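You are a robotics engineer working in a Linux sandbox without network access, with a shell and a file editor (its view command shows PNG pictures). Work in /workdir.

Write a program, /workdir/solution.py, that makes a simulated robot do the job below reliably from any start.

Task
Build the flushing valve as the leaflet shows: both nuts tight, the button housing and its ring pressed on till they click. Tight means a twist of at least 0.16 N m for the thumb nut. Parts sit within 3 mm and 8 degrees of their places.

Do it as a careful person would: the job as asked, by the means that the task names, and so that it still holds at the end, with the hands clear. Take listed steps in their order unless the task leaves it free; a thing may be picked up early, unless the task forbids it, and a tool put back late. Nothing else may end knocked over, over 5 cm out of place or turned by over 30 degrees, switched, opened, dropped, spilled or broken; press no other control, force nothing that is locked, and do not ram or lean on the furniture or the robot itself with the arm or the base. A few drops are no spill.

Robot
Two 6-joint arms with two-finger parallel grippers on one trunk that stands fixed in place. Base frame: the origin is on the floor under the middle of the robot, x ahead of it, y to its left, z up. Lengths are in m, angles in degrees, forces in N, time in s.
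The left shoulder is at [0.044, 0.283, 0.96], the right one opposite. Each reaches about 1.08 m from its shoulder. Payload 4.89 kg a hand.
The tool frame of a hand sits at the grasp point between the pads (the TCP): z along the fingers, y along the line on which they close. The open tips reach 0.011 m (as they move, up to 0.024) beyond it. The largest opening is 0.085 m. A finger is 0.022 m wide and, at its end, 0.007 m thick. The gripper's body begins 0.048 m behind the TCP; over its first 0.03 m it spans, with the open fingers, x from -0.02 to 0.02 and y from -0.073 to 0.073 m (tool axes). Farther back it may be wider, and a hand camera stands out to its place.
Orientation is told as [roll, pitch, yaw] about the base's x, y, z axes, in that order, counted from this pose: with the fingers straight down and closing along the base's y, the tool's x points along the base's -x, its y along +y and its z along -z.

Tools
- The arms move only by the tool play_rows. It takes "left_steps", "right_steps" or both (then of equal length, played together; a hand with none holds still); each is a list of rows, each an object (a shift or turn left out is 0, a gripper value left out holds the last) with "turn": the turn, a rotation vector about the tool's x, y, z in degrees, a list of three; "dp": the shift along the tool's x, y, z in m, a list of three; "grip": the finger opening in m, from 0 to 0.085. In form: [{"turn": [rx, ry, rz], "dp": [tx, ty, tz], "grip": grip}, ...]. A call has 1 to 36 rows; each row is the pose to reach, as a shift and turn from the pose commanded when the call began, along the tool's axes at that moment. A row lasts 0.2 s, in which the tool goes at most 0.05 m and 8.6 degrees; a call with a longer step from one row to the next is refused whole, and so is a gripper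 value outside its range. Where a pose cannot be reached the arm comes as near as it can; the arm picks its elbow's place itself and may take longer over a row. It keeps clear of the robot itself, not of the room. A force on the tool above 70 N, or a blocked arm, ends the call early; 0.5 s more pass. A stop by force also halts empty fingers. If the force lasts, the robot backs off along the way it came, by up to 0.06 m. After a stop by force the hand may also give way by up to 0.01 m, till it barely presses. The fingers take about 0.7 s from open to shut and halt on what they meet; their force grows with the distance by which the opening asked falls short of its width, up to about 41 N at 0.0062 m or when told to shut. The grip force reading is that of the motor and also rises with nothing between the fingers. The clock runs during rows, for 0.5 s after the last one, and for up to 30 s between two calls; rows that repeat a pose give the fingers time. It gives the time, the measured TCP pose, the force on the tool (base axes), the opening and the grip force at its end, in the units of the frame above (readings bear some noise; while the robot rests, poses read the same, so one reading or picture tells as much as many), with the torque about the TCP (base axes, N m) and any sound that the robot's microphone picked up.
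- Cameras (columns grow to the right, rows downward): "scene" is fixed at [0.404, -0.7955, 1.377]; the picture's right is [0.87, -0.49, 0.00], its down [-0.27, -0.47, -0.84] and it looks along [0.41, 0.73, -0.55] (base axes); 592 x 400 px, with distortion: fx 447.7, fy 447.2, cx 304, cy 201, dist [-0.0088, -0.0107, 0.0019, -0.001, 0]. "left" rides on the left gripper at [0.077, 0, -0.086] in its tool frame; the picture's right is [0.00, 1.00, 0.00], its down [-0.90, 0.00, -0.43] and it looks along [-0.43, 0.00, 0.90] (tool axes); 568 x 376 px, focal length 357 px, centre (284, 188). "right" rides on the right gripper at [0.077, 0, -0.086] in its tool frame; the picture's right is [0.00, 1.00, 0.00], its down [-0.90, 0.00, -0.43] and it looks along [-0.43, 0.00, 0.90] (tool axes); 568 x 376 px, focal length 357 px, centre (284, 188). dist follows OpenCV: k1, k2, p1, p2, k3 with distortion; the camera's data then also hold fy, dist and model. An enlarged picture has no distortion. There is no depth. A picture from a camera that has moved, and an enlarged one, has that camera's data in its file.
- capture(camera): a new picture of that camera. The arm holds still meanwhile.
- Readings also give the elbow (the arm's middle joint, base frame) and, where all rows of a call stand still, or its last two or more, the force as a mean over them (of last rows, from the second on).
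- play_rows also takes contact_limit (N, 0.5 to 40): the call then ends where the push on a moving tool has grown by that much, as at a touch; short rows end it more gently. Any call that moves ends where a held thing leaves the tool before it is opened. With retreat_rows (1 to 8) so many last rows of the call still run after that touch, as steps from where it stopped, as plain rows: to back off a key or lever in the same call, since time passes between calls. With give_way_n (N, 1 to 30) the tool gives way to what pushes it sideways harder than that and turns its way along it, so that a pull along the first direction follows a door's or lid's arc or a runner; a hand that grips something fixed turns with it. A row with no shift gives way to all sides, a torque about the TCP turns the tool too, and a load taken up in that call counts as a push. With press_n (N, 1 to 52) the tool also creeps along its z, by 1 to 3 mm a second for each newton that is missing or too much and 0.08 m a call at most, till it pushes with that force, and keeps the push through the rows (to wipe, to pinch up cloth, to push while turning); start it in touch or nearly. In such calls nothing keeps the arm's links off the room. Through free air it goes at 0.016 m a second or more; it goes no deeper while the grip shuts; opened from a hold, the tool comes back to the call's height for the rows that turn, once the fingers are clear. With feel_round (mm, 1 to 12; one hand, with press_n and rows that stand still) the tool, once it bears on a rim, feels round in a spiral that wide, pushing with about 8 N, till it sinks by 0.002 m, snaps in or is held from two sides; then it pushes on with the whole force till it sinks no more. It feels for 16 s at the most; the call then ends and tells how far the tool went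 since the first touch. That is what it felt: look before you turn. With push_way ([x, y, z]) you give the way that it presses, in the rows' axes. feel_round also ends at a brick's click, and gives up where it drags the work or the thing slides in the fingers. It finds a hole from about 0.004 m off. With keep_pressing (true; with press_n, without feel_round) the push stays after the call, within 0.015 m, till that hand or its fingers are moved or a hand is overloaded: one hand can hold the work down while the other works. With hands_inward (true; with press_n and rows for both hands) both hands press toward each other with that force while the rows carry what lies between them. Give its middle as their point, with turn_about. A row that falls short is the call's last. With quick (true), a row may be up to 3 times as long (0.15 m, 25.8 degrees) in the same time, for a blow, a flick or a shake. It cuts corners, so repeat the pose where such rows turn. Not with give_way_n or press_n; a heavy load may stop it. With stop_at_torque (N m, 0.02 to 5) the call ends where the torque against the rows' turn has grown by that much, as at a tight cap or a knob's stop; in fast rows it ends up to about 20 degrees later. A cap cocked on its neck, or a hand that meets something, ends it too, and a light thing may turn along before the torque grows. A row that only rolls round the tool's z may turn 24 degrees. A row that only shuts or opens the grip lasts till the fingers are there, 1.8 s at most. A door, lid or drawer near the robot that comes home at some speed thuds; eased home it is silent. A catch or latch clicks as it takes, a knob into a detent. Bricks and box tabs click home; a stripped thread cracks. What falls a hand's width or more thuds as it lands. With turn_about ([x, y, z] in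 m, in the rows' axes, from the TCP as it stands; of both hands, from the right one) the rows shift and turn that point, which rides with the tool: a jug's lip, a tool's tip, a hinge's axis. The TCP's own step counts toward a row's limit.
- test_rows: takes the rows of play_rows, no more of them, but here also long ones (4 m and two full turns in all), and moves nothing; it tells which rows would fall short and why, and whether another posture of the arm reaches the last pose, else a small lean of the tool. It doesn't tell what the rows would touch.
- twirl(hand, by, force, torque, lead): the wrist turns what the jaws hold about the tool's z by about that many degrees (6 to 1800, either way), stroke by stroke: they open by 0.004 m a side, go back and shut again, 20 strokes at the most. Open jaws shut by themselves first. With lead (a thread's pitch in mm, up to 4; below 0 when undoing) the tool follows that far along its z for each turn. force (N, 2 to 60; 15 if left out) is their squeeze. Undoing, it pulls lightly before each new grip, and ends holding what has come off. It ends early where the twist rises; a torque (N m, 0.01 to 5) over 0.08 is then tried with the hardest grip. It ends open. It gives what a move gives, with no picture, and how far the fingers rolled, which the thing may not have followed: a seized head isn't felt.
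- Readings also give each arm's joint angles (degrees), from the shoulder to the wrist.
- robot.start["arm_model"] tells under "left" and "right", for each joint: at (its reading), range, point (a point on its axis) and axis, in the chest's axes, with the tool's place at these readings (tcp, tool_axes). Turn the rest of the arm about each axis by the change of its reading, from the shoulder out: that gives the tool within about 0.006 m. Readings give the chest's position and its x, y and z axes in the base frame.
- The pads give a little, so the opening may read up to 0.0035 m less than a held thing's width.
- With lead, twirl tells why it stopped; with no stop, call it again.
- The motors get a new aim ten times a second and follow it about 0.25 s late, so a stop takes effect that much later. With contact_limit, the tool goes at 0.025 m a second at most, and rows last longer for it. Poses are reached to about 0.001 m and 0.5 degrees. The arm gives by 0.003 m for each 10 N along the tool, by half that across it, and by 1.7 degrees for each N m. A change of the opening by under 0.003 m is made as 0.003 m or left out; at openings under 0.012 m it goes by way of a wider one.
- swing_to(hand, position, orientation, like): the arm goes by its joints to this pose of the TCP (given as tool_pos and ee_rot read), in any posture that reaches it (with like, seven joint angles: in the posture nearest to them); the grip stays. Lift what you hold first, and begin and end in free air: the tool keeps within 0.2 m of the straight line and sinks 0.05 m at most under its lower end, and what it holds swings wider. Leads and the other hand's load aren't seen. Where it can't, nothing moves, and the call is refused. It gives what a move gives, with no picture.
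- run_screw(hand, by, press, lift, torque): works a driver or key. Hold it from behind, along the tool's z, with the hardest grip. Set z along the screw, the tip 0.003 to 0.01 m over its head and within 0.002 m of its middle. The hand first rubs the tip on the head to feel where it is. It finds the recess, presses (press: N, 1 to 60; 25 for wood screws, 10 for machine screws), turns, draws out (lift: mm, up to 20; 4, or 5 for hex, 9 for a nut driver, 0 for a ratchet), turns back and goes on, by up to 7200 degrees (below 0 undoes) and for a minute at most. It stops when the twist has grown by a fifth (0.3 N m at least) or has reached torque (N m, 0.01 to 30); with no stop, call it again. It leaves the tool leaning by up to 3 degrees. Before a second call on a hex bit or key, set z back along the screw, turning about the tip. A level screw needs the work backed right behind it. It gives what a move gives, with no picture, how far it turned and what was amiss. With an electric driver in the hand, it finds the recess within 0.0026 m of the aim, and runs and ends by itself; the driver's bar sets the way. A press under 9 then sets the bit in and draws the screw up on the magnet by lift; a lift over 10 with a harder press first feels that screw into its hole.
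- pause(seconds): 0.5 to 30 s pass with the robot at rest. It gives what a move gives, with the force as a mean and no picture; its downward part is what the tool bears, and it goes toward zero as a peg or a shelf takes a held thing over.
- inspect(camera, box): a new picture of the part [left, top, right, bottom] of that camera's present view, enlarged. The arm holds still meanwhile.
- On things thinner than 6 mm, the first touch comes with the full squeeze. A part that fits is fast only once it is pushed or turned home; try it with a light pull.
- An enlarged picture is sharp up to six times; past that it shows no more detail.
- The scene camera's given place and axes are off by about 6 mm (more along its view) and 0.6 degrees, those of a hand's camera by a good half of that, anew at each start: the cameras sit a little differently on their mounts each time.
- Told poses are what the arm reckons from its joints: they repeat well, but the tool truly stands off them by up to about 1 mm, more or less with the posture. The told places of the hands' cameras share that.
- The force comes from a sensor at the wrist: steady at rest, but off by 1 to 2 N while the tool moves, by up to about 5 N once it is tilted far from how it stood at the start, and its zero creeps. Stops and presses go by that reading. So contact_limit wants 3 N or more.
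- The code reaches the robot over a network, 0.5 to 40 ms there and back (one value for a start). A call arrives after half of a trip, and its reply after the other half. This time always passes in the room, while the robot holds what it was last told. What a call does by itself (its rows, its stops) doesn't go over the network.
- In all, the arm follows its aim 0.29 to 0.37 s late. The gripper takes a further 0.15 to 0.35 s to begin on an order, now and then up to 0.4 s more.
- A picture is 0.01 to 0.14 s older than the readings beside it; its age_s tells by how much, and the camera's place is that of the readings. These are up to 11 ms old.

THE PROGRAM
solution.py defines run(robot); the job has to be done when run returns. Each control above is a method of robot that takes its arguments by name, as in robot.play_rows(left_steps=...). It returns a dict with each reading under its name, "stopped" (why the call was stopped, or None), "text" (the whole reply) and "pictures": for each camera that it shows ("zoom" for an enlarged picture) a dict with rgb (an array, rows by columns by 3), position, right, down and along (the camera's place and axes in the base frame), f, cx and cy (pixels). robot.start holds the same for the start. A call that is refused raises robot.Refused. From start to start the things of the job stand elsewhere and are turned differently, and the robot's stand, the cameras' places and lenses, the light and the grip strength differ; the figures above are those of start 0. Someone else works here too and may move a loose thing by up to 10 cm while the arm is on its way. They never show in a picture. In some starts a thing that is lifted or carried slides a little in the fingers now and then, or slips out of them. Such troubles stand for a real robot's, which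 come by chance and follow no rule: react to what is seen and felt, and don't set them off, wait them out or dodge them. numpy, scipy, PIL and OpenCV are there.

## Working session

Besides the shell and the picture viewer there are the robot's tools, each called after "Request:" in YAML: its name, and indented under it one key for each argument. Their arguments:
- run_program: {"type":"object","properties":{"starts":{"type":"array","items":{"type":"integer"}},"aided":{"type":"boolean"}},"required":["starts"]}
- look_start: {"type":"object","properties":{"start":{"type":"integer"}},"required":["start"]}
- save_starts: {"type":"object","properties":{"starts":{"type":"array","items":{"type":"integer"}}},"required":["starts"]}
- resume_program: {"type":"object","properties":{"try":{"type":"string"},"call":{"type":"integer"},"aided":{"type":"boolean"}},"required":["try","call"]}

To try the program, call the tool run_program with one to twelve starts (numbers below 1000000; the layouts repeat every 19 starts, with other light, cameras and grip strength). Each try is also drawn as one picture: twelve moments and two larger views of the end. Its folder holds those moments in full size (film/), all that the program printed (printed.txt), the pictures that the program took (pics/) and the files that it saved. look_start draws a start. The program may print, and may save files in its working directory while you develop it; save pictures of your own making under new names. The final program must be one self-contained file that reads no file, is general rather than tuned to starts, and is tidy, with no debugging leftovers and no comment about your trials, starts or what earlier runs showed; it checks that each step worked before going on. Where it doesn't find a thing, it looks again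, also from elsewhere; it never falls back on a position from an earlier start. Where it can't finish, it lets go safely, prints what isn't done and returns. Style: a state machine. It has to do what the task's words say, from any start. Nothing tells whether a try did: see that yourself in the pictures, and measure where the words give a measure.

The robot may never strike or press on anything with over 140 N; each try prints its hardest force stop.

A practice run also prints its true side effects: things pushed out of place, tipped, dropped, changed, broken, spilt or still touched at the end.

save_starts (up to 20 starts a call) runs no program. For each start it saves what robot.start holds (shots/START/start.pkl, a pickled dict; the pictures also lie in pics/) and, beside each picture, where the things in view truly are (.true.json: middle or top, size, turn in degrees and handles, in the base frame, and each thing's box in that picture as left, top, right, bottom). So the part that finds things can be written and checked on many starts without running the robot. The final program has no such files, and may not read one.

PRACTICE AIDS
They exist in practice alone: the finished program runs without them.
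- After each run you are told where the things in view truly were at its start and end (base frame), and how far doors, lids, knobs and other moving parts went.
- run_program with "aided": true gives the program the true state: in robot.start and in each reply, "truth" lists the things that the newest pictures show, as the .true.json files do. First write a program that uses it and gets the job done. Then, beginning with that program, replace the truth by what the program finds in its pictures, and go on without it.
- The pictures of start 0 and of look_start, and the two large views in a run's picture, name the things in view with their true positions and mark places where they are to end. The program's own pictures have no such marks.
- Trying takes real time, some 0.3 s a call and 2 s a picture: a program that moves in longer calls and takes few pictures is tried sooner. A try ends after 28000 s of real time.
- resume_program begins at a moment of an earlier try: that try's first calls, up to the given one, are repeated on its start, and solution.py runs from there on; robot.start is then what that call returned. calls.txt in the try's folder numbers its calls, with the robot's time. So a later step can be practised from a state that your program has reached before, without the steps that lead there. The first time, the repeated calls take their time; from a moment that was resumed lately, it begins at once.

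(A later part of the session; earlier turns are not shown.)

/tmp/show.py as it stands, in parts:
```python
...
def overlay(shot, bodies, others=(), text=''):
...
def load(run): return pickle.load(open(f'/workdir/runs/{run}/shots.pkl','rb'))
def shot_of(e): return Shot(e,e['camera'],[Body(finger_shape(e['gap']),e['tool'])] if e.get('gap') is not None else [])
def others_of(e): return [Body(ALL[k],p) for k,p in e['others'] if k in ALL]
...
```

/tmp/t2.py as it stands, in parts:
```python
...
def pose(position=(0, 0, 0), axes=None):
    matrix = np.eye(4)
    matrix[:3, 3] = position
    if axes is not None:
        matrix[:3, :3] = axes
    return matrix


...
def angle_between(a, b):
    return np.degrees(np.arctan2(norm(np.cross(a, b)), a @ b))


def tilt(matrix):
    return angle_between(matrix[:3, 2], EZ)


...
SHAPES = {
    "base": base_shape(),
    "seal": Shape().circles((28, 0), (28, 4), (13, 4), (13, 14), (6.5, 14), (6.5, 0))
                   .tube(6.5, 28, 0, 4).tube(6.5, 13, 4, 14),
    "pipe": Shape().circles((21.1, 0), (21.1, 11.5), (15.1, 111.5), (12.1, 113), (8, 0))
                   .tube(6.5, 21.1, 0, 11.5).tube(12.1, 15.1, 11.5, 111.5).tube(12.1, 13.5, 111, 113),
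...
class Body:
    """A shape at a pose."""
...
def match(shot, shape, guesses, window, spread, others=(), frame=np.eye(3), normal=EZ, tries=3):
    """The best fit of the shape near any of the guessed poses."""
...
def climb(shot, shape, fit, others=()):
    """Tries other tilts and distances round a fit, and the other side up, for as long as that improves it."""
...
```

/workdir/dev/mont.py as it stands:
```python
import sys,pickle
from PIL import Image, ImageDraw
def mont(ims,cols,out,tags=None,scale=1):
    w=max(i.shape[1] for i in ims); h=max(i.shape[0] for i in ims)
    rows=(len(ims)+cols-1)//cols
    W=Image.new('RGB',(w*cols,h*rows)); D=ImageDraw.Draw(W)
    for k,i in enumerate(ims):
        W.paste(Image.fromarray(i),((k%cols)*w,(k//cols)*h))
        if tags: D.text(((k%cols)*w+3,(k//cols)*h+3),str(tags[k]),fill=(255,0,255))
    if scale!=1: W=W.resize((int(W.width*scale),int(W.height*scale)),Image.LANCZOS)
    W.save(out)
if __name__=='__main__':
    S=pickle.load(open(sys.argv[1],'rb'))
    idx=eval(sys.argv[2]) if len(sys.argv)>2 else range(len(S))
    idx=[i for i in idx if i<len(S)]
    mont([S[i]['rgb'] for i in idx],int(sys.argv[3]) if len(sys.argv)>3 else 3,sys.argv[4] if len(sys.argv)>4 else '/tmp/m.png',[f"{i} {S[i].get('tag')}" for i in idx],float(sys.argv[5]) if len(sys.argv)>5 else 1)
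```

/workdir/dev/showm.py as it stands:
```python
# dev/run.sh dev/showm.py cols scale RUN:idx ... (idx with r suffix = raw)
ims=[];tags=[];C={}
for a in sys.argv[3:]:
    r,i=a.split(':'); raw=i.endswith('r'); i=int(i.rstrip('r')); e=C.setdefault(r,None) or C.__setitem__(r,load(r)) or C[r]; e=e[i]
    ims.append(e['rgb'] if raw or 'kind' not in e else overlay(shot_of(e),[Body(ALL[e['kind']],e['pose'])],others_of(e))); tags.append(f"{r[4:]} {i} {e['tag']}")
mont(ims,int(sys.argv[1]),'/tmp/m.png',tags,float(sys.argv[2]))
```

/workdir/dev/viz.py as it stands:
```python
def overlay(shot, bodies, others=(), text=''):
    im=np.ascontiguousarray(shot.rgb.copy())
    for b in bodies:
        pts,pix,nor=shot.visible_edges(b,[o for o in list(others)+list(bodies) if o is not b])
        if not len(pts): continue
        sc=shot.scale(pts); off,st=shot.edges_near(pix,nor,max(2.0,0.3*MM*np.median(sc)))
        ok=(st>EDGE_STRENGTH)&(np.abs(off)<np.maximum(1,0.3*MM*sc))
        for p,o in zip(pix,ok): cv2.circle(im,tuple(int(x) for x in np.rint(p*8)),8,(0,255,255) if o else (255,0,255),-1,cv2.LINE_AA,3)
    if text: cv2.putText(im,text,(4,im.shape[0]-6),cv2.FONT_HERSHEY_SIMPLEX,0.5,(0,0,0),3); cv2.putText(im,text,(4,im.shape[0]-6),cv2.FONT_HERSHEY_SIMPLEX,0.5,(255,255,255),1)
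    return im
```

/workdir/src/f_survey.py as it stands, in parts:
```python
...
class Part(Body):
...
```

```bash
cd /workdir && sed -n 301,600p src/h_job.py; cat dev/build.sh dev/run.sh dev/k.sh; ls /tmp/*.py | head -50
```

```text
        bench, found, views = self.bench, [], []
        elsewhere = 0.04 * direction(137 * self.searches) * (self.searches > 0)
        for stations, fallen in zip(self.SURVEY_ROUNDS, (self.fallen, set(TIPPED) if self.fallen else ())):
            if bench.base:
                with suppress(Setback):
                    self.search_valve(found)
            for arm, (x, y, yaw) in product(self.arms, stations):
                station = pose(elsewhere + (x, arm.sign * y, self.SURVEY_HEIGHT), tool_axes(arm.sign * yaw))
                self.travel(arm, arm.drawn_in(station), OPEN)
                views.append(View(arm.capture(), found))
                self.search_view(arm, views[-1], found, fallen)
            self.searches += 1
            if not bench.missing(found):
                bench.loose = [part for part in found if part not in bench.valve]
                bench.table, self.base_spot, self.surveyed = Table(views, found), None, True
                return State.PLAN
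        self.effort += 6
        raise Setback(f"not found on the table: {', '.join(bench.missing(found))}")

    def calibrate(self):
        """Finds how the hand's camera sits on its mount, from views of the base from all round."""
        arm, bench, views = self.hold.arm, self.bench, []
        middle, ahead = apply(bench.base.pose, 0.07 * EZ), heading(bench.base.place - arm.shoulder)
        distance_to_base, obstacles = arm.distance_to(bench.base.place), bench.obstacles()
        for roll, distance, lean in self.CALIBRATION_VIEWS:
            axes = tool_axes(ahead + roll) @ turn(EY, lean) @ arm.mount[:3, :3]
            tool = pose(middle - distance * axes[:, 2], axes) @ inverse(arm.mount)
            tools = [turned_about(tool, middle, turn(direction(ahead - 90), tip)) for tip in range(0, 51, 10)]
            tools = [shifted(tool, max(0, bench.valve_top + 0.035 - tool[2, 3]) * EZ) for tool in tools]
            for tool in [tool for tool in tools if arm.reaches(tool, 0.004) and arm.clearance(tool, OPEN, obstacles) > 0.015][:1]:
                self.travel(arm, tool, OPEN)
                fit = self.locate(arm, bench.base, 0.015, (0, 2, -2))
                views.append((arm.tool, inverse(arm.tool @ arm.mount) @ fit.pose))
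                bench.move_valve(level(fit.pose))
        while len(views) >= 4:
            mount, found, misses = solve_mount(views, arm.mount, level(bench.base.pose, arm.table_z))
            if misses.max() < 0.7 * MM:
                arm.mount, arm.table_z = mount, found[2, 3]
                bench.move_valve(level(found))
                break
            if len(views) <= 5:
                raise Setback("the views of the base don't agree")
            del views[misses.argmax()]
        arm.calibrated_from = distance_to_base
        return State.PLAN

    def draw_base(self):
        """Takes the base by a post and slides it to its spot."""
        bench, hold, arm = self.bench, self.hold, self.hold.arm
        self.travel(arm, shifted(backed_off(hold.tool_for(bench.base.pose)), 0.03 * EZ), OPEN)
        self.locate_valve(arm, 0.02)
        grasp = hold.tool_for(bench.base.pose)
        arm.go(backed_off(grasp), gap=hold.grip.opening)
        arm.go(grasp, contact_limit=4)
        arm.grip(0)
        gripped, start = self.grips(), arm.tool
        slid = gripped and arm.move(shifted(start, bench.post_shift(hold, self.base_spot)), contact_limit=25)
        bench.move_valve(bench.drawn(hold, (arm.tool - start)[:3, 3] * [1, 1, 0]))
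        arm.grip(hold.grip.opening)
        arm.go(backed_off(arm.tool), shift=0.02)
        arm.go(shifted(arm.tool, 0.03 * EZ), gap=OPEN)
        arm.pause()
        if not slid:
            raise Setback("the base did not come along")
        self.locate_valve(arm, 0.03, within=50)
        self.surveyed = not self.fallen
        return State.PLAN

    def pick(self):
        """Looks at the part from close by, comes down round it, looks again and takes it."""
        hold, step = self.hold, self.step
        arm, part = hold.arm, hold.part

        def over_part(height):
            return shifted(hold.tool_for(part.pose), (hold.depth(part.pose) + height) * EZ)

        self.travel(arm, arm.drawn_in(over_part(0.035)), hold.grip.opening)
        axis = part.pose[:3, 2]
        part.take_pose(self.locate(arm, part, 0.02, part.turns(4, 8), any_way_up=part.kind in self.fallen), arm.table_z)
        if angle_between(axis, part.pose[:3, 2]) > 25:
            return State.PLAN
        arm.go(over_part(0.006))
        arm.go(hold.tool_for(part.pose), contact_limit=5)
        fit = self.locate(arm, part, 0.005)
        part.take_pose(fit, arm.table_z)
        arm.settle_at(hold.tool_for(part.pose))
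        hold.in_hand = inverse(arm.tool) @ part.pose
        hold.misjudged = (fit.pose[:3, 3] - part.place) @ arm.tool[:3, :3] * (not part.lies)
        in_place = part.kind == step.kind and self.bench.sits(part, step, step.near)
        arm.grip(0)
        self.holding = True
        self.check_grip()
        if in_place and (step.kind == "nut" or step.press):
            self.seat_on_base, self.nut_is_tight = step.seat, False
            return self.fastening or State.CHECK
        self.holding = arm.move(arm.drawn_in(shifted(arm.tool, 0.015 * EZ)), shift=0.005, contact_limit=8)
        if not self.holding:
            raise Setback(f"the {part.kind} did not come up")
        self.check_grip()
        return State.AIM if self.set_down_at is None else State.SET_DOWN

    def set_down(self):
        """Puts the held part on a free place of the table."""
        hold, part, arm = self.hold, self.hold.part, self.hold.arm
        place = shifted(self.set_down_at, (arm.table_z - TABLE_Z) * EZ)
        self.travel(arm, arm.drawn_in(shifted(hold.tool_for(place), 0.04 * EZ)))
        for _ in range(2):
            self.check_grip()
            with suppress(Setback):
                self.measure_in_hand()
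            if self.carried(arm)[0].foot > arm.table_z + 0.005:
                there = hold.tool_for(place)
                arm.move(shifted(there, 0.012 * EZ), shifted(there, -0.003 * EZ), shift=0.003, contact_limit=4)
            if self.carried(arm)[0].foot < arm.table_z + 0.005:
                break
        else:
            raise Setback(f"the {part.kind} met something over the table")
        self.let_go(hold.grip.spare, part.top + 0.03)
        arm.pause()
        if tilt(place) > 1:
            self.surveyed = False
        else:
            part.pose = level(part.pose, arm.table_z)
            part.pose = self.locate(arm, part, 0.01, part.turns(4, 8)).standing_at(arm.table_z)
        return State.PLAN

    def aim(self):
        """Measures the part in the fingers and its seat from one and the same pose beside the seat."""
        hold, bench, step, arm = self.hold, self.bench, self.step, self.hold.arm
        for _ in range(3):
            way = bench.way_in(hold, step)
            if way is None:
                raise Setback(f"the {step.kind} can't be fitted as it is held")
            self.seat_on_base = inverse(bench.base.pose) @ way[0]
            self.travel(arm, way[1])
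            self.check_grip()
            self.measure_in_hand()
            self.locate_valve(arm, 0.012)
            if tilt(self.carried(arm)[0].pose) < 2:
                break
        guide = bench.guide(step)
        if guide is not bench.base:
            shot = arm.zoom(guide.outline[guide.outline[:, 2] > guide.outline[:, 2].max() - 0.02], 0.006, self.carried(arm))
            fit = match(shot, guide.shape, [guide.pose], 0.002, (1, 1, 1, 0.05, 0.05, 0.1),
                        [part for part in bench.fitted if part is not guide])
            if fit.support < self.GOOD_SUPPORT:
                raise Setback(f"the {step.guide} is not seen clearly")
            off = (fit.standing_at(guide.pose[2, 3]) - bench.nominal(step))[:3, 3] * [1, 1, 0]
            self.seat_on_base = shifted(self.seat_on_base, off @ bench.base.pose[:3, :3])
        return State.INSERT

    def insert(self):
        """Brings the part over its seat and lowers it; if it bears on a rim, the hand feels round for the way in."""
        arm, grip, step = self.hold.arm, self.hold.grip, self.step
        seated = self.hold.tool_for(self.seat)
        aside, in_line_at = step.aside or (0, step.entry)

        def at(height, x=0.0):
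            return shifted(seated, self.bench.base.pose[:3, :3] @ [x, 0, height - step.z] * MM)

        arm.go(at(step.z + (arm.tool - seated)[2, 3] / MM, aside), shift=0.015)
        if arm.move(at(step.entry + 3, aside), contact_limit=5):
            arm.settle_at(at(step.entry + 3, aside))
            way = [at(in_line_at, aside), at(in_line_at)] if step.aside else []
            arm.move(*way, at(step.entry - 4 if grip.gives else step.z + (step.drop or -2)), shift=0.003, contact_limit=5)
        self.check_grip()
        far_enough = (step.entry - step.z - 1 if grip.gives else step.near) * MM
        if not grip.gives and far_enough <= self.over_seat() < (in_line_at - step.z + 2) * MM:
            arm.push(8, feel_round=2)
            self.check_grip()
        if self.over_seat() >= far_enough:
            self.jams += 1
            if self.jams == 3:
                raise Setback(f"the {step.kind} does not go in")
            print(f"insert: the {step.kind} caught on its way in")
            return State.AIM
        if grip.gives:
            # Squeezed, a soft part binds on its guide; eased, it slides down between the fingers.
            arm.grip((grip.width + 0.5) * MM)
            arm.pause(1.5)
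            arm.move(at(step.z + 2), shift=0.004, contact_limit=8)
        return self.fastening or State.CHECK

    def tighten(self):
        """Runs the nut down its stud till the wrist feels the torque, taking it low down before each run."""
        arm, grip = self.hold.arm, self.hold.grip
        height = self.seat[2, 3] + self.NUT_TIPS + finger_tip(grip.width * MM)
        self.holding = False
        for _ in range(6):
            if arm.gap < (grip.width + 6) * MM:
                arm.grip((grip.width + 10) * MM)
            arm.move(shifted(arm.tool, (height - arm.tool[2, 3]) * EZ), contact_limit=5)
            reply = self.link.call("twirl", hand=arm.side, by=1800, force=15, torque=self.NUT_TORQUE, lead=self.NUT_PITCH)
            self.nut_is_tight = "torque" in (reply["stopped"] or "")
            if self.nut_is_tight:
                return State.CHECK
            if reply["stopped"] and "shut on nothing" not in reply["stopped"]:
                break
        raise Setback("the nut does not get tight")

    def press(self):
        """Pushes the part on in the fingers and, if that isn't enough, with the finger tips, till it clicks."""
        arm, (gap, height) = self.hold.arm, self.step.press
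        arm.push(20)
        if self.link.clicked:
            return State.CHECK
        height = arm.table_z + height * MM
        self.let_go(8, height + 0.024)
        arm.grip(gap * MM)
        tips_on_part = pose(np.append(self.seat[:2, 3], height + finger_tip(gap * MM)), tool_axes(yaw_and_lean(arm.tool[:3, :3])[0]))
        arm.settle_at(shifted(tips_on_part, (arm.tool - tips_on_part)[2, 3] * EZ))
        arm.move(tips_on_part, shift=0.004, contact_limit=5)
        for force in (50, 52):
            if not self.link.clicked:
                arm.push(force)
        if gap:
            arm.grip((gap + 8) * MM)
        arm.go(shifted(tips_on_part, 0.03 * EZ), shift=0.01)
        if not self.link.clicked:
            raise Setback(f"the {self.step.kind} did not click")
        return State.CHECK

    def check(self):
        """Lets go, and looks whether the part sits in its place."""
        arm, part = self.hold.arm, self.hold.part
        self.let_go(8, max(self.bench.valve_top, Part(part.kind, self.seat).top) + 0.025)
        part.pose = level(self.seat)
        arm.go(shifted(arm.tool, 0.005 * EZ), gap=OPEN)
        arm.pause()
        self.locate_valve(arm, 0.02, within=20)
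        part.pose = level(self.seat)
        part.pose = self.locate(arm, part, 0.003).pose
        if not self.is_fitted(part):
            raise Setback(f"the {part.kind} is not in its place")
        return self.count_as_fitted(part)

    def recover(self):
        """Gets the hand clear and sets down what it still holds, so that all can be surveyed anew."""
        self.surveyed = False
        if not (hold := self.hold):
            return State.PLAN
        arm, part = hold.arm, hold.part
        self.fallen |= {part.kind} & set(TIPPED)
        self.holding = self.holding and self.grips()
        if self.carried(arm):
            axes = np.eye(3) if self.set_down_at is None else self.set_down_at[:3, :3]
            self.set_down_at = self.bench.free_place(hold, axes, self.base_spot)
            if self.set_down_at is None:
                raise Setback(f"there is no free place for the {part.kind}")
            return State.SET_DOWN
        self.bench.loose = [other for other in self.bench.loose if other is not part]
        if arm.tool[2, 3] < self.SURVEY_HEIGHT - 0.06:
            arm.grip(max(arm.gap, hold.grip.opening) if arm.gap > 5 * MM else 0.012)
            arm.go(*arm.column(arm.tool, self.SURVEY_HEIGHT - 0.05 - arm.tool[2, 3])[1:], shift=0.02)
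        self.hold = None
        return State.PLAN

    def finish(self):
        """Tells what isn't done, puts down what is still held, and draws both hands back."""
        if undone := [step.kind for step in STEPS[len(self.bench.fitted):]]:
            print("Not done:", ", ".join(undone))
        for arm in self.arms:
            for part in self.carried(arm):
                arm.move(shifted(arm.tool, (arm.table_z - part.foot) * EZ), shift=0.005, contact_limit=4)
                self.let_go(self.hold.grip.spare, self.bench.valve_top + 0.03)
        for arm in self.arms:
            self.travel(arm, arm.rest)
        return None


def run(robot):
    Job(robot).run()
#!/bin/bash
# usage: dev/build.sh [extra files...]  -> solution.py
cd /workdir; cat src/*.py "$@" > solution.py; python3 -c "compile(open('solution.py').read(),'s','exec')"
#!/bin/bash
# dev/run.sh script.py args : runs script with src + dev helpers
cd /workdir; f=$1; shift; (cat src/*.py dev/viz.py dev/truth.py dev/dims.py; sed '/^if __name__/,$d' dev/show.py; cat $f) > /tmp/_run_$$.py; python3 /tmp/_run_$$.py "$@"; rm /tmp/_run_$$.py
#!/bin/bash
# dev/k.sh script.py : runs with src + hooks' loader; kept(run,call) gives (job,state)
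cd /workdir; (cat src/*.py dev/truth.py; sed -n '/^def _undill/,/return U/p' dev/hooks.py; echo "import pickle as _pk
def kept(run,call):
    j,s,st=_undill(_pk.load(open(f'/workdir/runs/{run}/kept.pkl','rb'))[call]); return j,s
class Dev(Job): pass"; cat $1) > /tmp/_k_$$.py; shift; python3 /tmp/_k_$$.py "$@"; rm /tmp/_k_$$.py
/tmp/a.py
/tmp/d1.py
/tmp/e.py
/tmp/h_job_old.py
/tmp/k.py
/tmp/q.py
/tmp/s.py
/tmp/s1.py
/tmp/s2.py
/tmp/show.py
/tmp/sl.py
/tmp/sq.py
/tmp/t2.py
/tmp/t3.py
/tmp/t8.py
/tmp/t9.py
/tmp/x.py
```

```bash
cd /workdir && ls -lt /tmp/*.py | head -8; for f in $(ls -t /tmp/*.py | head -2); do echo "== $f"; cat $f; done; cat dev/hooks.py | head -120; cat dev/show.py | head -50
```

```text
-rw-r--r-- 1 agent agent   1015 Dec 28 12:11 /tmp/a.py
-rw-r--r-- 1 agent agent   3174 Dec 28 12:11 /tmp/e.py
-rw-r--r-- 1 agent agent 100541 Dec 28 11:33 /tmp/t2.py
-rw-r--r-- 1 agent agent 101598 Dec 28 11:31 /tmp/t9.py
-rw-r--r-- 1 agent agent    924 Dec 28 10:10 /tmp/x.py
-rw-r--r-- 1 agent agent    455 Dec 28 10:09 /tmp/s2.py
-rw-r--r-- 1 agent agent    799 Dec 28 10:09 /tmp/s.py
-rw-r--r-- 1 agent agent 100586 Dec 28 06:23 /tmp/t8.py
== /tmp/a.py
# close-range: does climb flip the right way, and leave right fits alone?
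import glob,os
S=load('039_start36')
e=S[231]; s=shot_of(e); f=match(s,SHAPES['nut'],[e['pose']],0.003,(5,5,3,.4,.4,.1)); g=climb(s,SHAPES['nut'],f); print('flipped nut',f.support,g.support,tilt(g.pose))
from collections import defaultdict
R=defaultdict(list)
for d in sorted(glob.glob('/workdir/runs/039_*')):
    r=os.path.basename(d); S=load(r); L=open(d+'/log.txt').read().split('\n')
    for i,l in enumerate(L):
        if '] PICK ' in l and ' fit' in L[i+1]:
            n=int(L[i+1].split('fit')[1].split()[0]); e=S[n]
            if not 0.5<e['support']<0.93: continue
            s=shot_of(e); sh=SHAPES[e['kind']]; f=match(s,sh,[e['pose']],0.002,e['spread'],others_of(e)); g=climb(s,sh,f,others_of(e))
            R[e['kind']].append(f"{f.support:.2f}>{g.support:.2f}/{angle_between(f.pose[:3,2],g.pose[:3,2]):.0f}/{(g.pose-f.pose)[2,3]*1000:.0f}" if g is not f else f'{f.support:.2f}')
for k,v in R.items(): print(k,' '.join(v))
== /tmp/e.py
from ed import *
sub('f_survey.py','''            [redness > 0.45, (redness < -0.55) & (yellowness < -0.5), redness < -0.55, yellowness > 0.3,
             (yellowness < -0.15) | (light < -1)],
''','''            [redness > 0.45, (redness < -0.55) & (yellowness < -0.5), redness < np.where(yellowness > 0.3, -0.2, -0.55),
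             yellowness > 0.3, (yellowness < -0.15) | (light < -1)],
''')
sub('f_survey.py','''        return (self.at(self.colours, part.surface) == COLOURS[part.kind]).mean() > 0.25
''','''        """Whether the part's own colour shows at its place, and no other bright colour outweighs it."""
        shares = np.bincount(self.at(self.colours, part.surface), minlength=len(Colour)) / len(part.surface)
        return shares[COLOURS[part.kind]] >= max(0.1, *shares[Colour.RED:])
''')
sub('f_survey.py','''        sides = self.GRID[large''','''        self.open_top = (top > 0) & ~large
        sides = self.GRID[large''')
sub('g_plan.py','''Table.GRID[self.table.room > 0.01 if self.table else''','''Table.GRID[self.table.open_top if self.table else''')
sub('h_job.py','''                if suspects and (part := self.identify(arm, suspects, found, fallen)):
''','''                part = suspects and self.identify(arm, suspects, found, fallen)
                if part and view.shows_colour_of(part) and not any(part.is_same_as(other) for other in found):
''')
sub('f_survey.py','''    def turns(self, step, within=180):
''','''    def is_same_as(self, other):
        return self.kind == other.kind and norm(self.middle - other.middle) < 0.022

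    def turns(self, step, within=180):
''')
sub('h_job.py','''        part = max(suspects, key=lambda part: fits[part].certainty + 0.05 * (tilt(fits[part].pose) < 2.5))
''','''        part = max(suspects, key=lambda part: fits[part].certainty + 0.05 * (abs(wrapped(tilt(fits[part].pose), 180)) < 2.5))
''')
sub('h_job.py','''    def locate(self, arm, part, window, turns=(0,), made_of=()):
        """Fits a part in an enlarged picture, within the window (m) round where it is thought to be."""
        carried = self.carried(arm)
        fit = part.find(arm.zoom(part.outline, window, carried), window, turns, self.bench.parts(but=[part, *made_of, *carried]))
''','''    def locate(self, arm, part, window, turns=(0,), made_of=(), any_way_up=False):
        """Fits a part in an enlarged picture, within the window (m) round where it is thought to be."""
        carried = self.carried(arm)
        shot, others = arm.zoom(part.outline, window, carried), self.bench.parts(but=[part, *made_of, *carried])
        fit = part.find(shot, window, turns, others)
        if any_way_up and self.GOOD_SUPPORT <= fit.support < 0.93:
            fit = climb(shot, part.shape, fit, others)
''')
sub('h_job.py','''        part.take_pose(self.locate(arm, part, 0.02, part.turns(4, 8)), arm.table_z)
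        arm.go(over_part(0.006))
''','''        axis = part.pose[:3, 2]
        part.take_pose(self.locate(arm, part, 0.02, part.turns(4, 8), any_way_up=part.kind in self.fallen), arm.table_z)
        if angle_between(axis, part.pose[:3, 2]) > 25:
            return State.PLAN
        arm.go(over_part(0.006))
''')

import pickle as _pk, time as _time
_LOG=[]; _SHOTS=[]; _JOB=[None]
def say(*a):
    t=_JOB[0].link.readings.get('t',0) if _JOB[0] else 0
    _LOG.append(f'[{t:6.1f} #{_N[0]}] '+' '.join(str(x) for x in a)); open('log.txt','a').write(_LOG[-1]+'\n')
_N=[0]; STOP_AT_SURVEY=True
_call=Link.call
def _logged_call(self,control,**kw):
    _N[0]+=1
    r=_call(self,control,**kw)
    if control not in('capture','inspect'):
        side=kw.get('hand') or ('left' if 'left_steps' in kw else 'right' if 'right_steps' in kw else None)
        extra={k:v for k,v in kw.items() if 'steps' not in k and k not in('seconds',)}
        snd=[f'{k}={v}' for k,v in r.items() if 'sound' in k or 'heard' in k]
        if r.get('stopped') or snd or control=='twirl' or 'press_n' in kw:
            say('   ',control,extra,'stopped=',str(r.get('stopped')).split('): ')[-1][:70],snd,'F',r.get(f'{side}_contact_force'),'T',r.get(f'{side}_ft_torque'),'z',r.get(f'{side}_tool_pos'),r.get(f'{side}_ee_rot') if control=='twirl' else '','gap',r.get(f'{side}_finger_gap'))
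    return r
Link.call=_logged_call
_match=match
_QUIET=[]
def _name(shape): return next((k for k,v in {**SHAPES,**RODS}.items() if v.solids is shape.solids),'?')
def match(s,shape,guesses,window,spread,others=(),**kw):
    f=_match(s,shape,guesses,window,spread,others,**kw)
    d=(f.pose[:3,3]-guesses[0][:3,3])/MM; r=turn_vector(f.pose[:3,:3]@guesses[0][:3,:3].T)
    if _QUIET:
        if f.support<=_QUIET[0]: return f
        if _QUIET[0]>=0: _SHOTS.pop()
        _QUIET[0]=f.support
    n=len(_SHOTS)
    (say if not _QUIET else lambda m: _QUIET.__setitem__(slice(1,None),[m]))(f'    fit{n} {_name(shape)} sup {f.support:.2f} c {f.certainty:.2f} d {np.round(d,1)} r {np.round(r,1)} at {np.round(f.pose[:3,3]/MM,1)}')
    _SHOTS.append(dict(rgb=s.rgb,f=s.f,cx=s.centre[0]+.5,cy=s.centre[1]+.5,camera=s.camera,kind=_name(shape),pose=f.pose,guess=guesses[0],support=f.support,
        others=[(_name(o.shape),o.pose) for o in list(others)+s.blockers[1:]],tool=s.blockers[0].pose if s.blockers else None,gap=getattr(s,'gap',None),tag=f'{_name(shape)} {f.support:.2f}/{f.certainty:.2f}',
        window=window,spread=spread,guesses=guesses,kw=kw))
    return f
_mk=Arm._shot
def _mk2(self,picture,held):
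    s=_mk(self,picture,held); s.gap=self.gap; return s
Arm._shot=_mk2
_solve=solve_mount
def solve_mount(views,mount,target):
    m,f,miss=_solve(views,mount,target); d=inverse(CAMERA_MOUNT)@m
    say('    mount',len(views),np.round(d[:3,3]/MM,2),np.round(turn_vector(d[:3,:3]),2),'base',np.round(f[:3,3]/MM,1),np.round(f[:3,2],4),'miss',round(miss.max()/MM,2))
    return m,f,miss
def _wrap(name):
    def w(self):
        h=self.hold
        say(name.upper(),(f'{h.part.kind} {h.arm.side}' if h and name not in('plan','survey') else ''))
        try:
            t0=_time.process_time(); r=getattr(super(Dev,self),name)()
            if name=='plan': say('    ->',r.name,self.hold and (self.hold.part.kind,self.hold.arm.side,round(angle_between(self.hold.in_hand[:3,2],-EZ))),None if self.set_down_at is None else np.round(self.set_down_at[:2,3],3),f'{_time.process_time()-t0:.1f}s'); _keep(self,r)
            if name=='check': say('    seated off',np.round((inverse(self.bench.base.pose@STEPS[len(self.bench.fitted)-1].seat)@h.part.pose)[:3,3]/MM,2))
            if name=='survey': say('    found',[(p.kind,np.round(p.place/MM),round(tilt(p.pose))) for p in self.bench.loose if p.kind in self.fallen or tilt(p.pose)>0.1])
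            return r
        except Setback as e:
            say('  SETBACK',e)
            if name=='survey' and STOP_AT_SURVEY: self.effort+=40
            raise
    return w
def _quiet(fn,*a):
    _QUIET[:]=[-1]
    try: return fn(*a)
    finally:
        if len(_QUIET)>1: say(_QUIET[1])
        _QUIET.clear()
class Dev(Job):
    def measure_in_hand(self):
        h=self.hold; a=h.in_hand; _quiet(super().measure_in_hand); b=h.in_hand
        say('    in hand change',np.round((b-a)[:3,3]/MM,2),np.round(turn_vector(b[:3,:3]@a[:3,:3].T),1),'bias',np.round(h.misjudged/MM,1))
    def check_grip(self):
        a=self.hold.arm; say(f'    grip {a.gap/MM:.1f} of {self.hold.grip.width} force',a._read('grasp_force')); return super().check_grip()
    def over_seat(self):
        o=super().over_seat(); say(f'    over seat {o/MM:.2f}  F',self.hold.arm.force); return o
for _s in State: setattr(Dev,_s.name.lower(),_wrap(_s.name.lower()))
def _keep(job,state):
    robot=job.link.robot; job.link.robot=None; rd=job.link.readings; job.link.readings={k:v for k,v in rd.items() if k!='pictures'}
    st={k:v for k,v in robot.start.items() if k!='truth'}
    try: _KEPT[_N[0]]=_dill((job,state,st))
    finally: job.link.robot=robot; job.link.readings=rd
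_KEPT={}
def _dill(x):
    import io
    class P(_pk.Pickler):
        def persistent_id(s,o):
            if isinstance(o,type) and globals().get(o.__name__) is o and o.__module__==Job.__module__: return ('c',o.__name__)
            if isinstance(o,State): return ('s',o.name)
            if isinstance(o,Shape): return next((('h',k) for k,v in SHAPES.items() if v is o),None)
            if isinstance(o,np.ndarray) and o.dtype==np.uint8 and o.ndim==3: return ('z',o.shape)
    b=io.BytesIO(); P(b).dump(x); return b.getvalue()
def _undill(b):
    import io
    class U(_pk.Unpickler):
        def persistent_load(s,i): return {'c':lambda n:globals()[n],'s':lambda n:State[n],'h':lambda n:SHAPES[n],'z':lambda n:np.zeros(n,np.uint8)}[i[0]](i[1])
    return U(io.BytesIO(b)).load()
def run(robot):
    _JOB[0]=job=Dev(robot)
    try: job.run()
    finally: _pk.dump(_SHOTS,open('shots.pkl','wb')); _pk.dump(_KEPT,open('kept.pkl','wb'))
import pickle,sys
sys.path.insert(0,'/workdir/dev')
from mont import mont
ALL={**SHAPES,**RODS}
def load(run): return pickle.load(open(f'/workdir/runs/{run}/shots.pkl','rb'))
def shot_of(e): return Shot(e,e['camera'],[Body(finger_shape(e['gap']),e['tool'])] if e.get('gap') is not None else [])
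def others_of(e): return [Body(ALL[k],p) for k,p in e['others'] if k in ALL]
if __name__=='__main__':
    S=load(sys.argv[1]); idx=[i for i in eval(sys.argv[2]) if i<len(S)]; cols=int(sys.argv[3]) if len(sys.argv)>3 else 3; sc=float(sys.argv[4]) if len(sys.argv)>4 else 1
    raw=len(sys.argv)>5
    ims=[S[i]['rgb'] if raw else overlay(shot_of(S[i]),[Body(ALL[S[i]['kind']],S[i]['pose'])],others_of(S[i])) for i in idx]
    mont(ims,cols,'/tmp/m.png',[f"{i} {S[i]['tag']}" for i in idx],sc)
```

```bash
cd /workdir && cat > /tmp/a.py <<'E'
import glob,os
ims=[];tags=[]
for d in sorted(glob.glob('/workdir/runs/039_*')):
    r=os.path.basename(d); S=load(r); L=open(d+'/log.txt').read().split('\n')
    for i,l in enumerate(L):
        if '] PICK ' in l and ' fit' in L[i+1] and 'button' in l:
            n=int(L[i+1].split('fit')[1].split()[0]); e=S[n]
            if not 0.5<e['support']<0.93: continue
            s=shot_of(e); sh=SHAPES[e['kind']]; f=match(s,sh,[e['pose']],0.002,e['spread'],others_of(e)); g=climb(s,sh,f,others_of(e))
            a=angle_between(f.pose[:3,2],g.pose[:3,2])
            print(r,n,e['kind'],f'{f.support:.2f}/{f.certainty:.2f} > {g.support:.2f}/{g.certainty:.2f} tilt {tilt(f.pose):.0f} {tilt(g.pose):.0f} a {a:.0f}', np.round(Part(e['kind'],g.pose).foot,4))
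            if a>25:
                ims+= [s.rgb,overlay(s,[Body(sh,f.pose)],others_of(e)),overlay(s,[Body(sh,g.pose)],others_of(e))]; tags+=[r,'before','after']
mont(ims,3,'/tmp/m.png',tags,0.8)
E
dev/run.sh /tmp/a.py
```

```text
039_start54 140 small button 0.84/0.77 > 0.95/0.91 tilt 0 1 a 1 0.739
039_start55 311 small button 0.92/0.89 > 0.98/0.96 tilt 0 179 a 179 0.7404
039_start61 207 large button 0.88/0.83 > 0.88/0.83 tilt 88 88 a 0 0.7396
039_start61 240 large button 0.85/0.82 > 1.00/0.99 tilt 91 89 a 180 0.7391
039_start61 245 large button 0.84/0.81 > 0.99/0.96 tilt 0 180 a 180 0.7386
```

View /tmp/m.png

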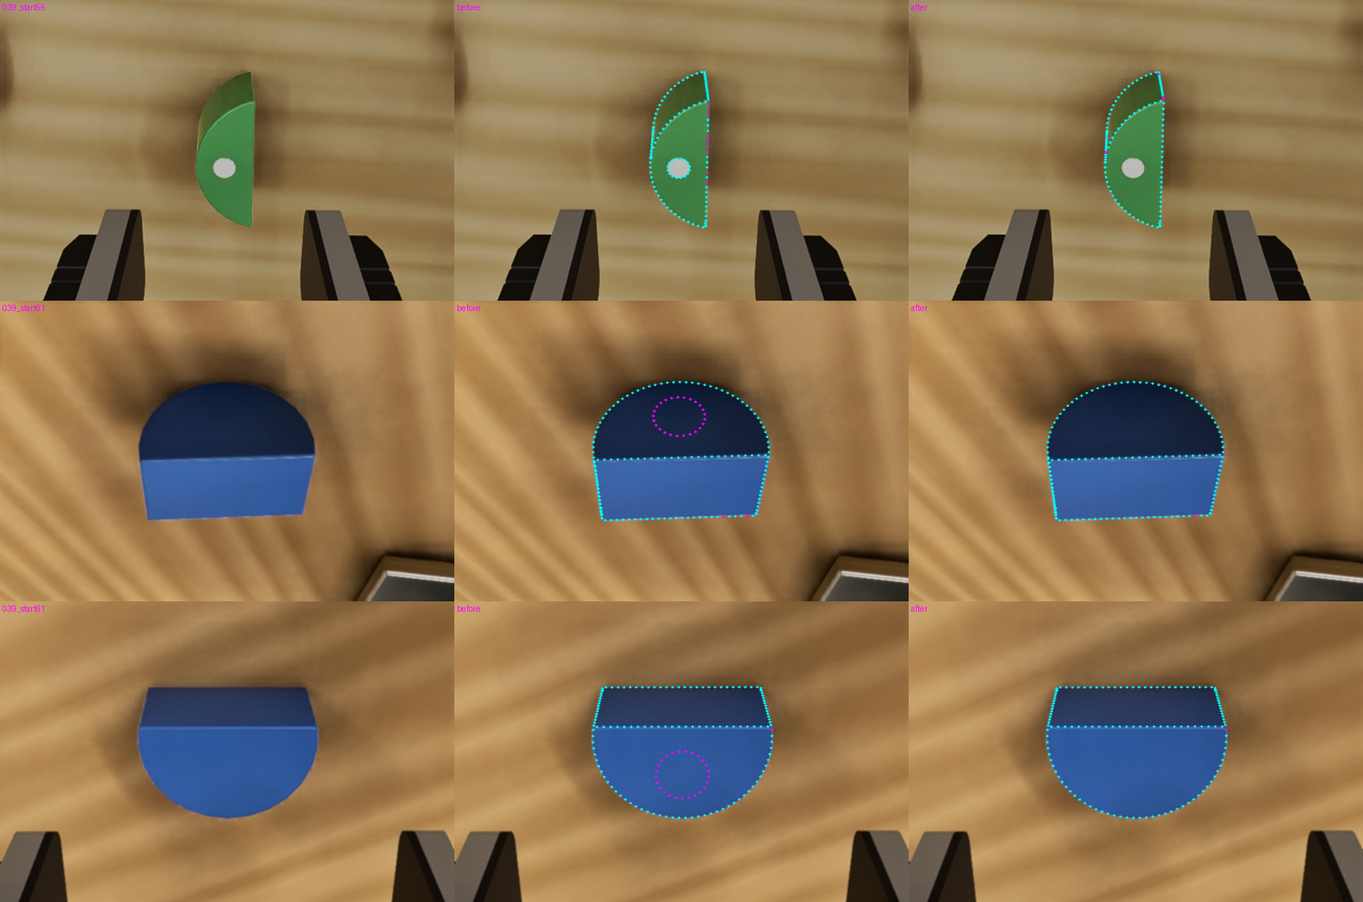

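```bash
cd /workdir && ls runs/039_start61 runs/039_start61/film; grep -n -i "button" runs/039_start61/log.txt | cut -c1-200 | tail -40; cat runs/039_start61/printed.txt | tail
```

```text
runs/039_start61:
calls.txt
film
film.png
kept.pkl
log.txt
pics
printed.txt
shots.pkl
solution.py

runs/039_start61/film:
00_0s.png
01_38s.png
02_75s.png
03_114s.png
04_164s.png
05_234s.png
06_363s.png
07_500s.png
08_812s.png
09_974s.png
10_1138s.png
11_1279s.png
415:[1114.5 #551]     fit218 large button sup 0.40 c 0.22 d [ 2.1 18.4 -0.2] r [-0.000e+00  1.000e-01  1.685e+02] at [ 810.  -174.6  739.8]
416:[1114.5 #551]     fit219 large button sup 0.38 c 0.19 d [ 2.4 -1.1  0.4] r [-0.1  0.   0.3] at [ 812.4 -175.7  740.2]
417:[1114.5 #551]     fit220 large button sup 0.45 c 0.38 d [ -0.4 -24.5   1.8] r [ -8.6   2.9 169.7] at [ 812.6 -198.   745.3]
418:[1114.5 #551]     fit221 large button sup 0.47 c 0.34 d [-0.7 -0.2  1. ] r [-2.3 -1.  -0.4] at [ 811.9 -198.2  746.3]
419:[1114.5 #551]     fit222 large button sup 0.97 c 0.95 d [-1.2  1.1 -1.8] r [-2.1 -4.7  5.3] at [ 814.8 -173.6  758.1]
420:[1114.5 #551]     fit223 large button sup 0.48 c 0.34 d [-10.5 -16.2   1.8] r [   4.4   -2.1 -175.3] at [ 803.6 -189.1  765.6]
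421:[1114.5 #551]     fit224 large button sup 0.50 c 0.38 d [-0.9  0.8  0.9] r [-0.8 -1.7  0.5] at [ 802.7 -188.3  766.5]
422:[1114.5 #551]     fit225 large button sup 0.97 c 0.95 d [ 0.3 -1.1  1.9] r [12.  -0.1  0. ] at [ 815.1 -173.9  757.6]
423:[1114.5 #551]     fit226 large button sup 0.84 c 0.73 d [ -7.7 -18.7  -1.3] r [-1.  -2.1  0.6] at [ 805.4 -196.   756.7]
424:[1114.5 #551]     fit227 large button sup 0.49 c 0.41 d [ 0.5 -3.2 -1.3] r [15.6 -1.7  0.7] at [ 803.1 -188.9  765.8]
425:[1114.5 #551]     fit228 large button sup 0.44 c 0.32 d [  1.3  -0.3 -19.1] r [-0.  -0.1  0. ] at [ 804.3 -188.7  743.4]
426:[1114.5 #551]     fit229 large button sup 0.47 c 0.34 d [-2.1  0.7  0.2] r [ 6.2 -3.9 -1. ] at [ 810.6 -198.   747.8]
427:[1114.5 #551]     fit230 large button sup 0.49 c 0.35 d [ 7.9 17.3  0.1] r [-2.9 -0.8 -0.8] at [ 822.2 -177.1  745.4]
428:[1114.5 #551]     fit231 large button sup 0.44 c 0.29 d [-4.7  8.4 12.1] r [10.7 -1.5  0.8] at [ 805.3 -168.7  751.3]
429:[1114.5 #551]     fit232 large button sup 0.48 c 0.36 d [-0.1  0.3 20.5] r [-0.8 -1.3  0.4] at [ 809.8 -174.3  764.3]
430:[1114.5 #551]     fit233 large button sup 0.48 c 0.42 d [-6.8  5.1 13.7] r [10.8 -1.3  0.7] at [ 803.  -166.8  776.8]
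431:[1114.5 #551]     fit234 large button sup 0.38 c 0.31 d [  2.5  -1.8 -19.7] r [-2.  -1.6  0.8] at [ 812.5 -176.1  740.6]
432:[1114.5 #551]     fit235 large button sup 0.50 c 0.47 d [ 0.2 -2.7  0.8] r [9.1 0.7 0.1] at [ 803.3 -167.1  776.4]
433:[1114.5 #551]     fit236 large button sup 0.43 c 0.34 d [  0.8  -0.6 -19.6] r [-0.1 -0.   0. ] at [ 804.  -167.6  753.2]
434:[1114.5 #551]     fit237 large button sup 0.51 c 0.43 d [-0.2 -2.   1.7] r [14.9 -0.7 -0.2] at [ 803.1 -166.8  776.8]
435:[1114.5 #551]     fit238 large button sup 0.42 c 0.36 d [  0.5  -1.5 -19.5] r [ 0.2  0.1 -0.1] at [ 804.  -169.   752.9]
437:[1138.7 #567]     found [('large button', array([ 813., -172.,  761.]), 90)]
439:[1138.7 #567]     -> PICK ('large button', 'right', 55) [ 0.833 -0.187] 0.1s
440:[1138.7 #567] PICK large button right
441:[1146.0 #571]     fit240 large button sup 0.85 c 0.83 d [-1.3  1.6 -1.7] r [-0.4 -1.4  8.7] at [ 813.3 -170.9  759.2]
442:[1148.9 #574]     fit241 large button sup 0.84 c 0.79 d [ 1.2  1.9 -0.7] r [-0.4 -0.2 -0.3] at [ 813.6 -170.9  760.2]
445:[1154.6 #579] SET_DOWN large button right
447:[1161.5 #583]     fit242 large button sup 0.81 c 0.69 d [ 0.4 -0.7 -1.7] r [ 0.2 -0.5 -0.3] at [ 833.3 -187.3  778.9]
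449:[1169.5 #588]     fit243 large button sup 0.80 c 0.65 d [-0.7 -1.2 -1.8] r [-0.1 -0.1  7.7] at [ 832.3 -186.9  739. ]
450:[1169.5 #588]     fit244 large button sup 0.80 c 0.65 d [ 0.1 -0.  -0.3] r [-0.  -0.  -0.1] at [ 832.4 -186.9  738.8]
452:[1169.5 #588]     -> PICK ('large button', 'right', 0) None 0.0s
453:[1169.5 #588] PICK large button right
454:[1181.5 #593]     fit245 large button sup 0.84 c 0.81 d [ 1.2 -1.5 -2.2] r [-0.1 -0.1  8.4] at [ 833.7 -187.2  738.7]
455:[1183.9 #596]     fit246 large button sup 0.84 c 0.81 d [ 1.1 -0.6 -1.4] r [-0.1 -0.2 -0.4] at [ 833.9 -187.4  739.4]
458:[1189.6 #601] AIM large button right
460:[1197.9 #605]     fit247 large button sup 0.78 c 0.75 d [ 7.4 -3.1  0.3] r [-12.  -21.9   0.4] at [723.9  -8.4 951.6]
464:[1197.9 #607] INSERT large button right
469:[1207.4 #613] CHECK large button right
471:[1212.3 #619]     fit251 large button sup 0.76 c 0.70 d [ 1.2 -0.4  0.1] r [0.  0.1 0.4] at [754.6 -25.1 912. ]
472:[1212.3 #619]     fit252 large button sup 0.68 c 0.56 d [0.2 0.  0.3] r [ 0.   0.1 -0. ] at [754.8 -25.1 912.3]
aim: the right arm was stopped: stopped in row 13 (right hand): the held thing left the tool; the commanded pose is now the measured one
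```

View /workdir/runs/039_start61/film.png

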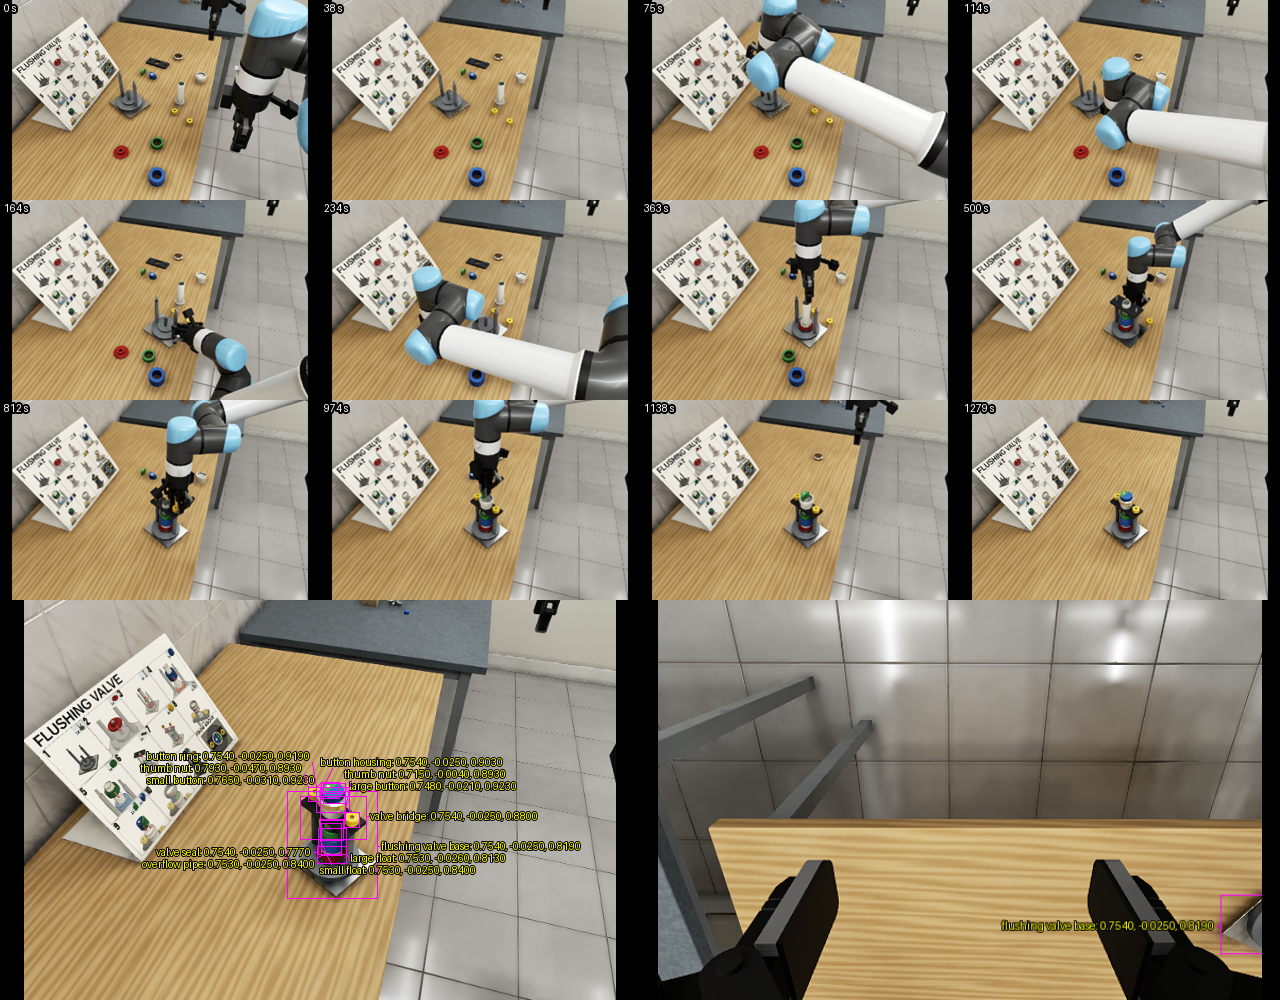

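```bash
cd /workdir && dev/run.sh dev/showm.py 3 0.8 039_start61:207r 039_start61:222r 039_start61:240r 039_start61:245r 039_start61:252r 039_start61:258r
```

```text
(no output)
```

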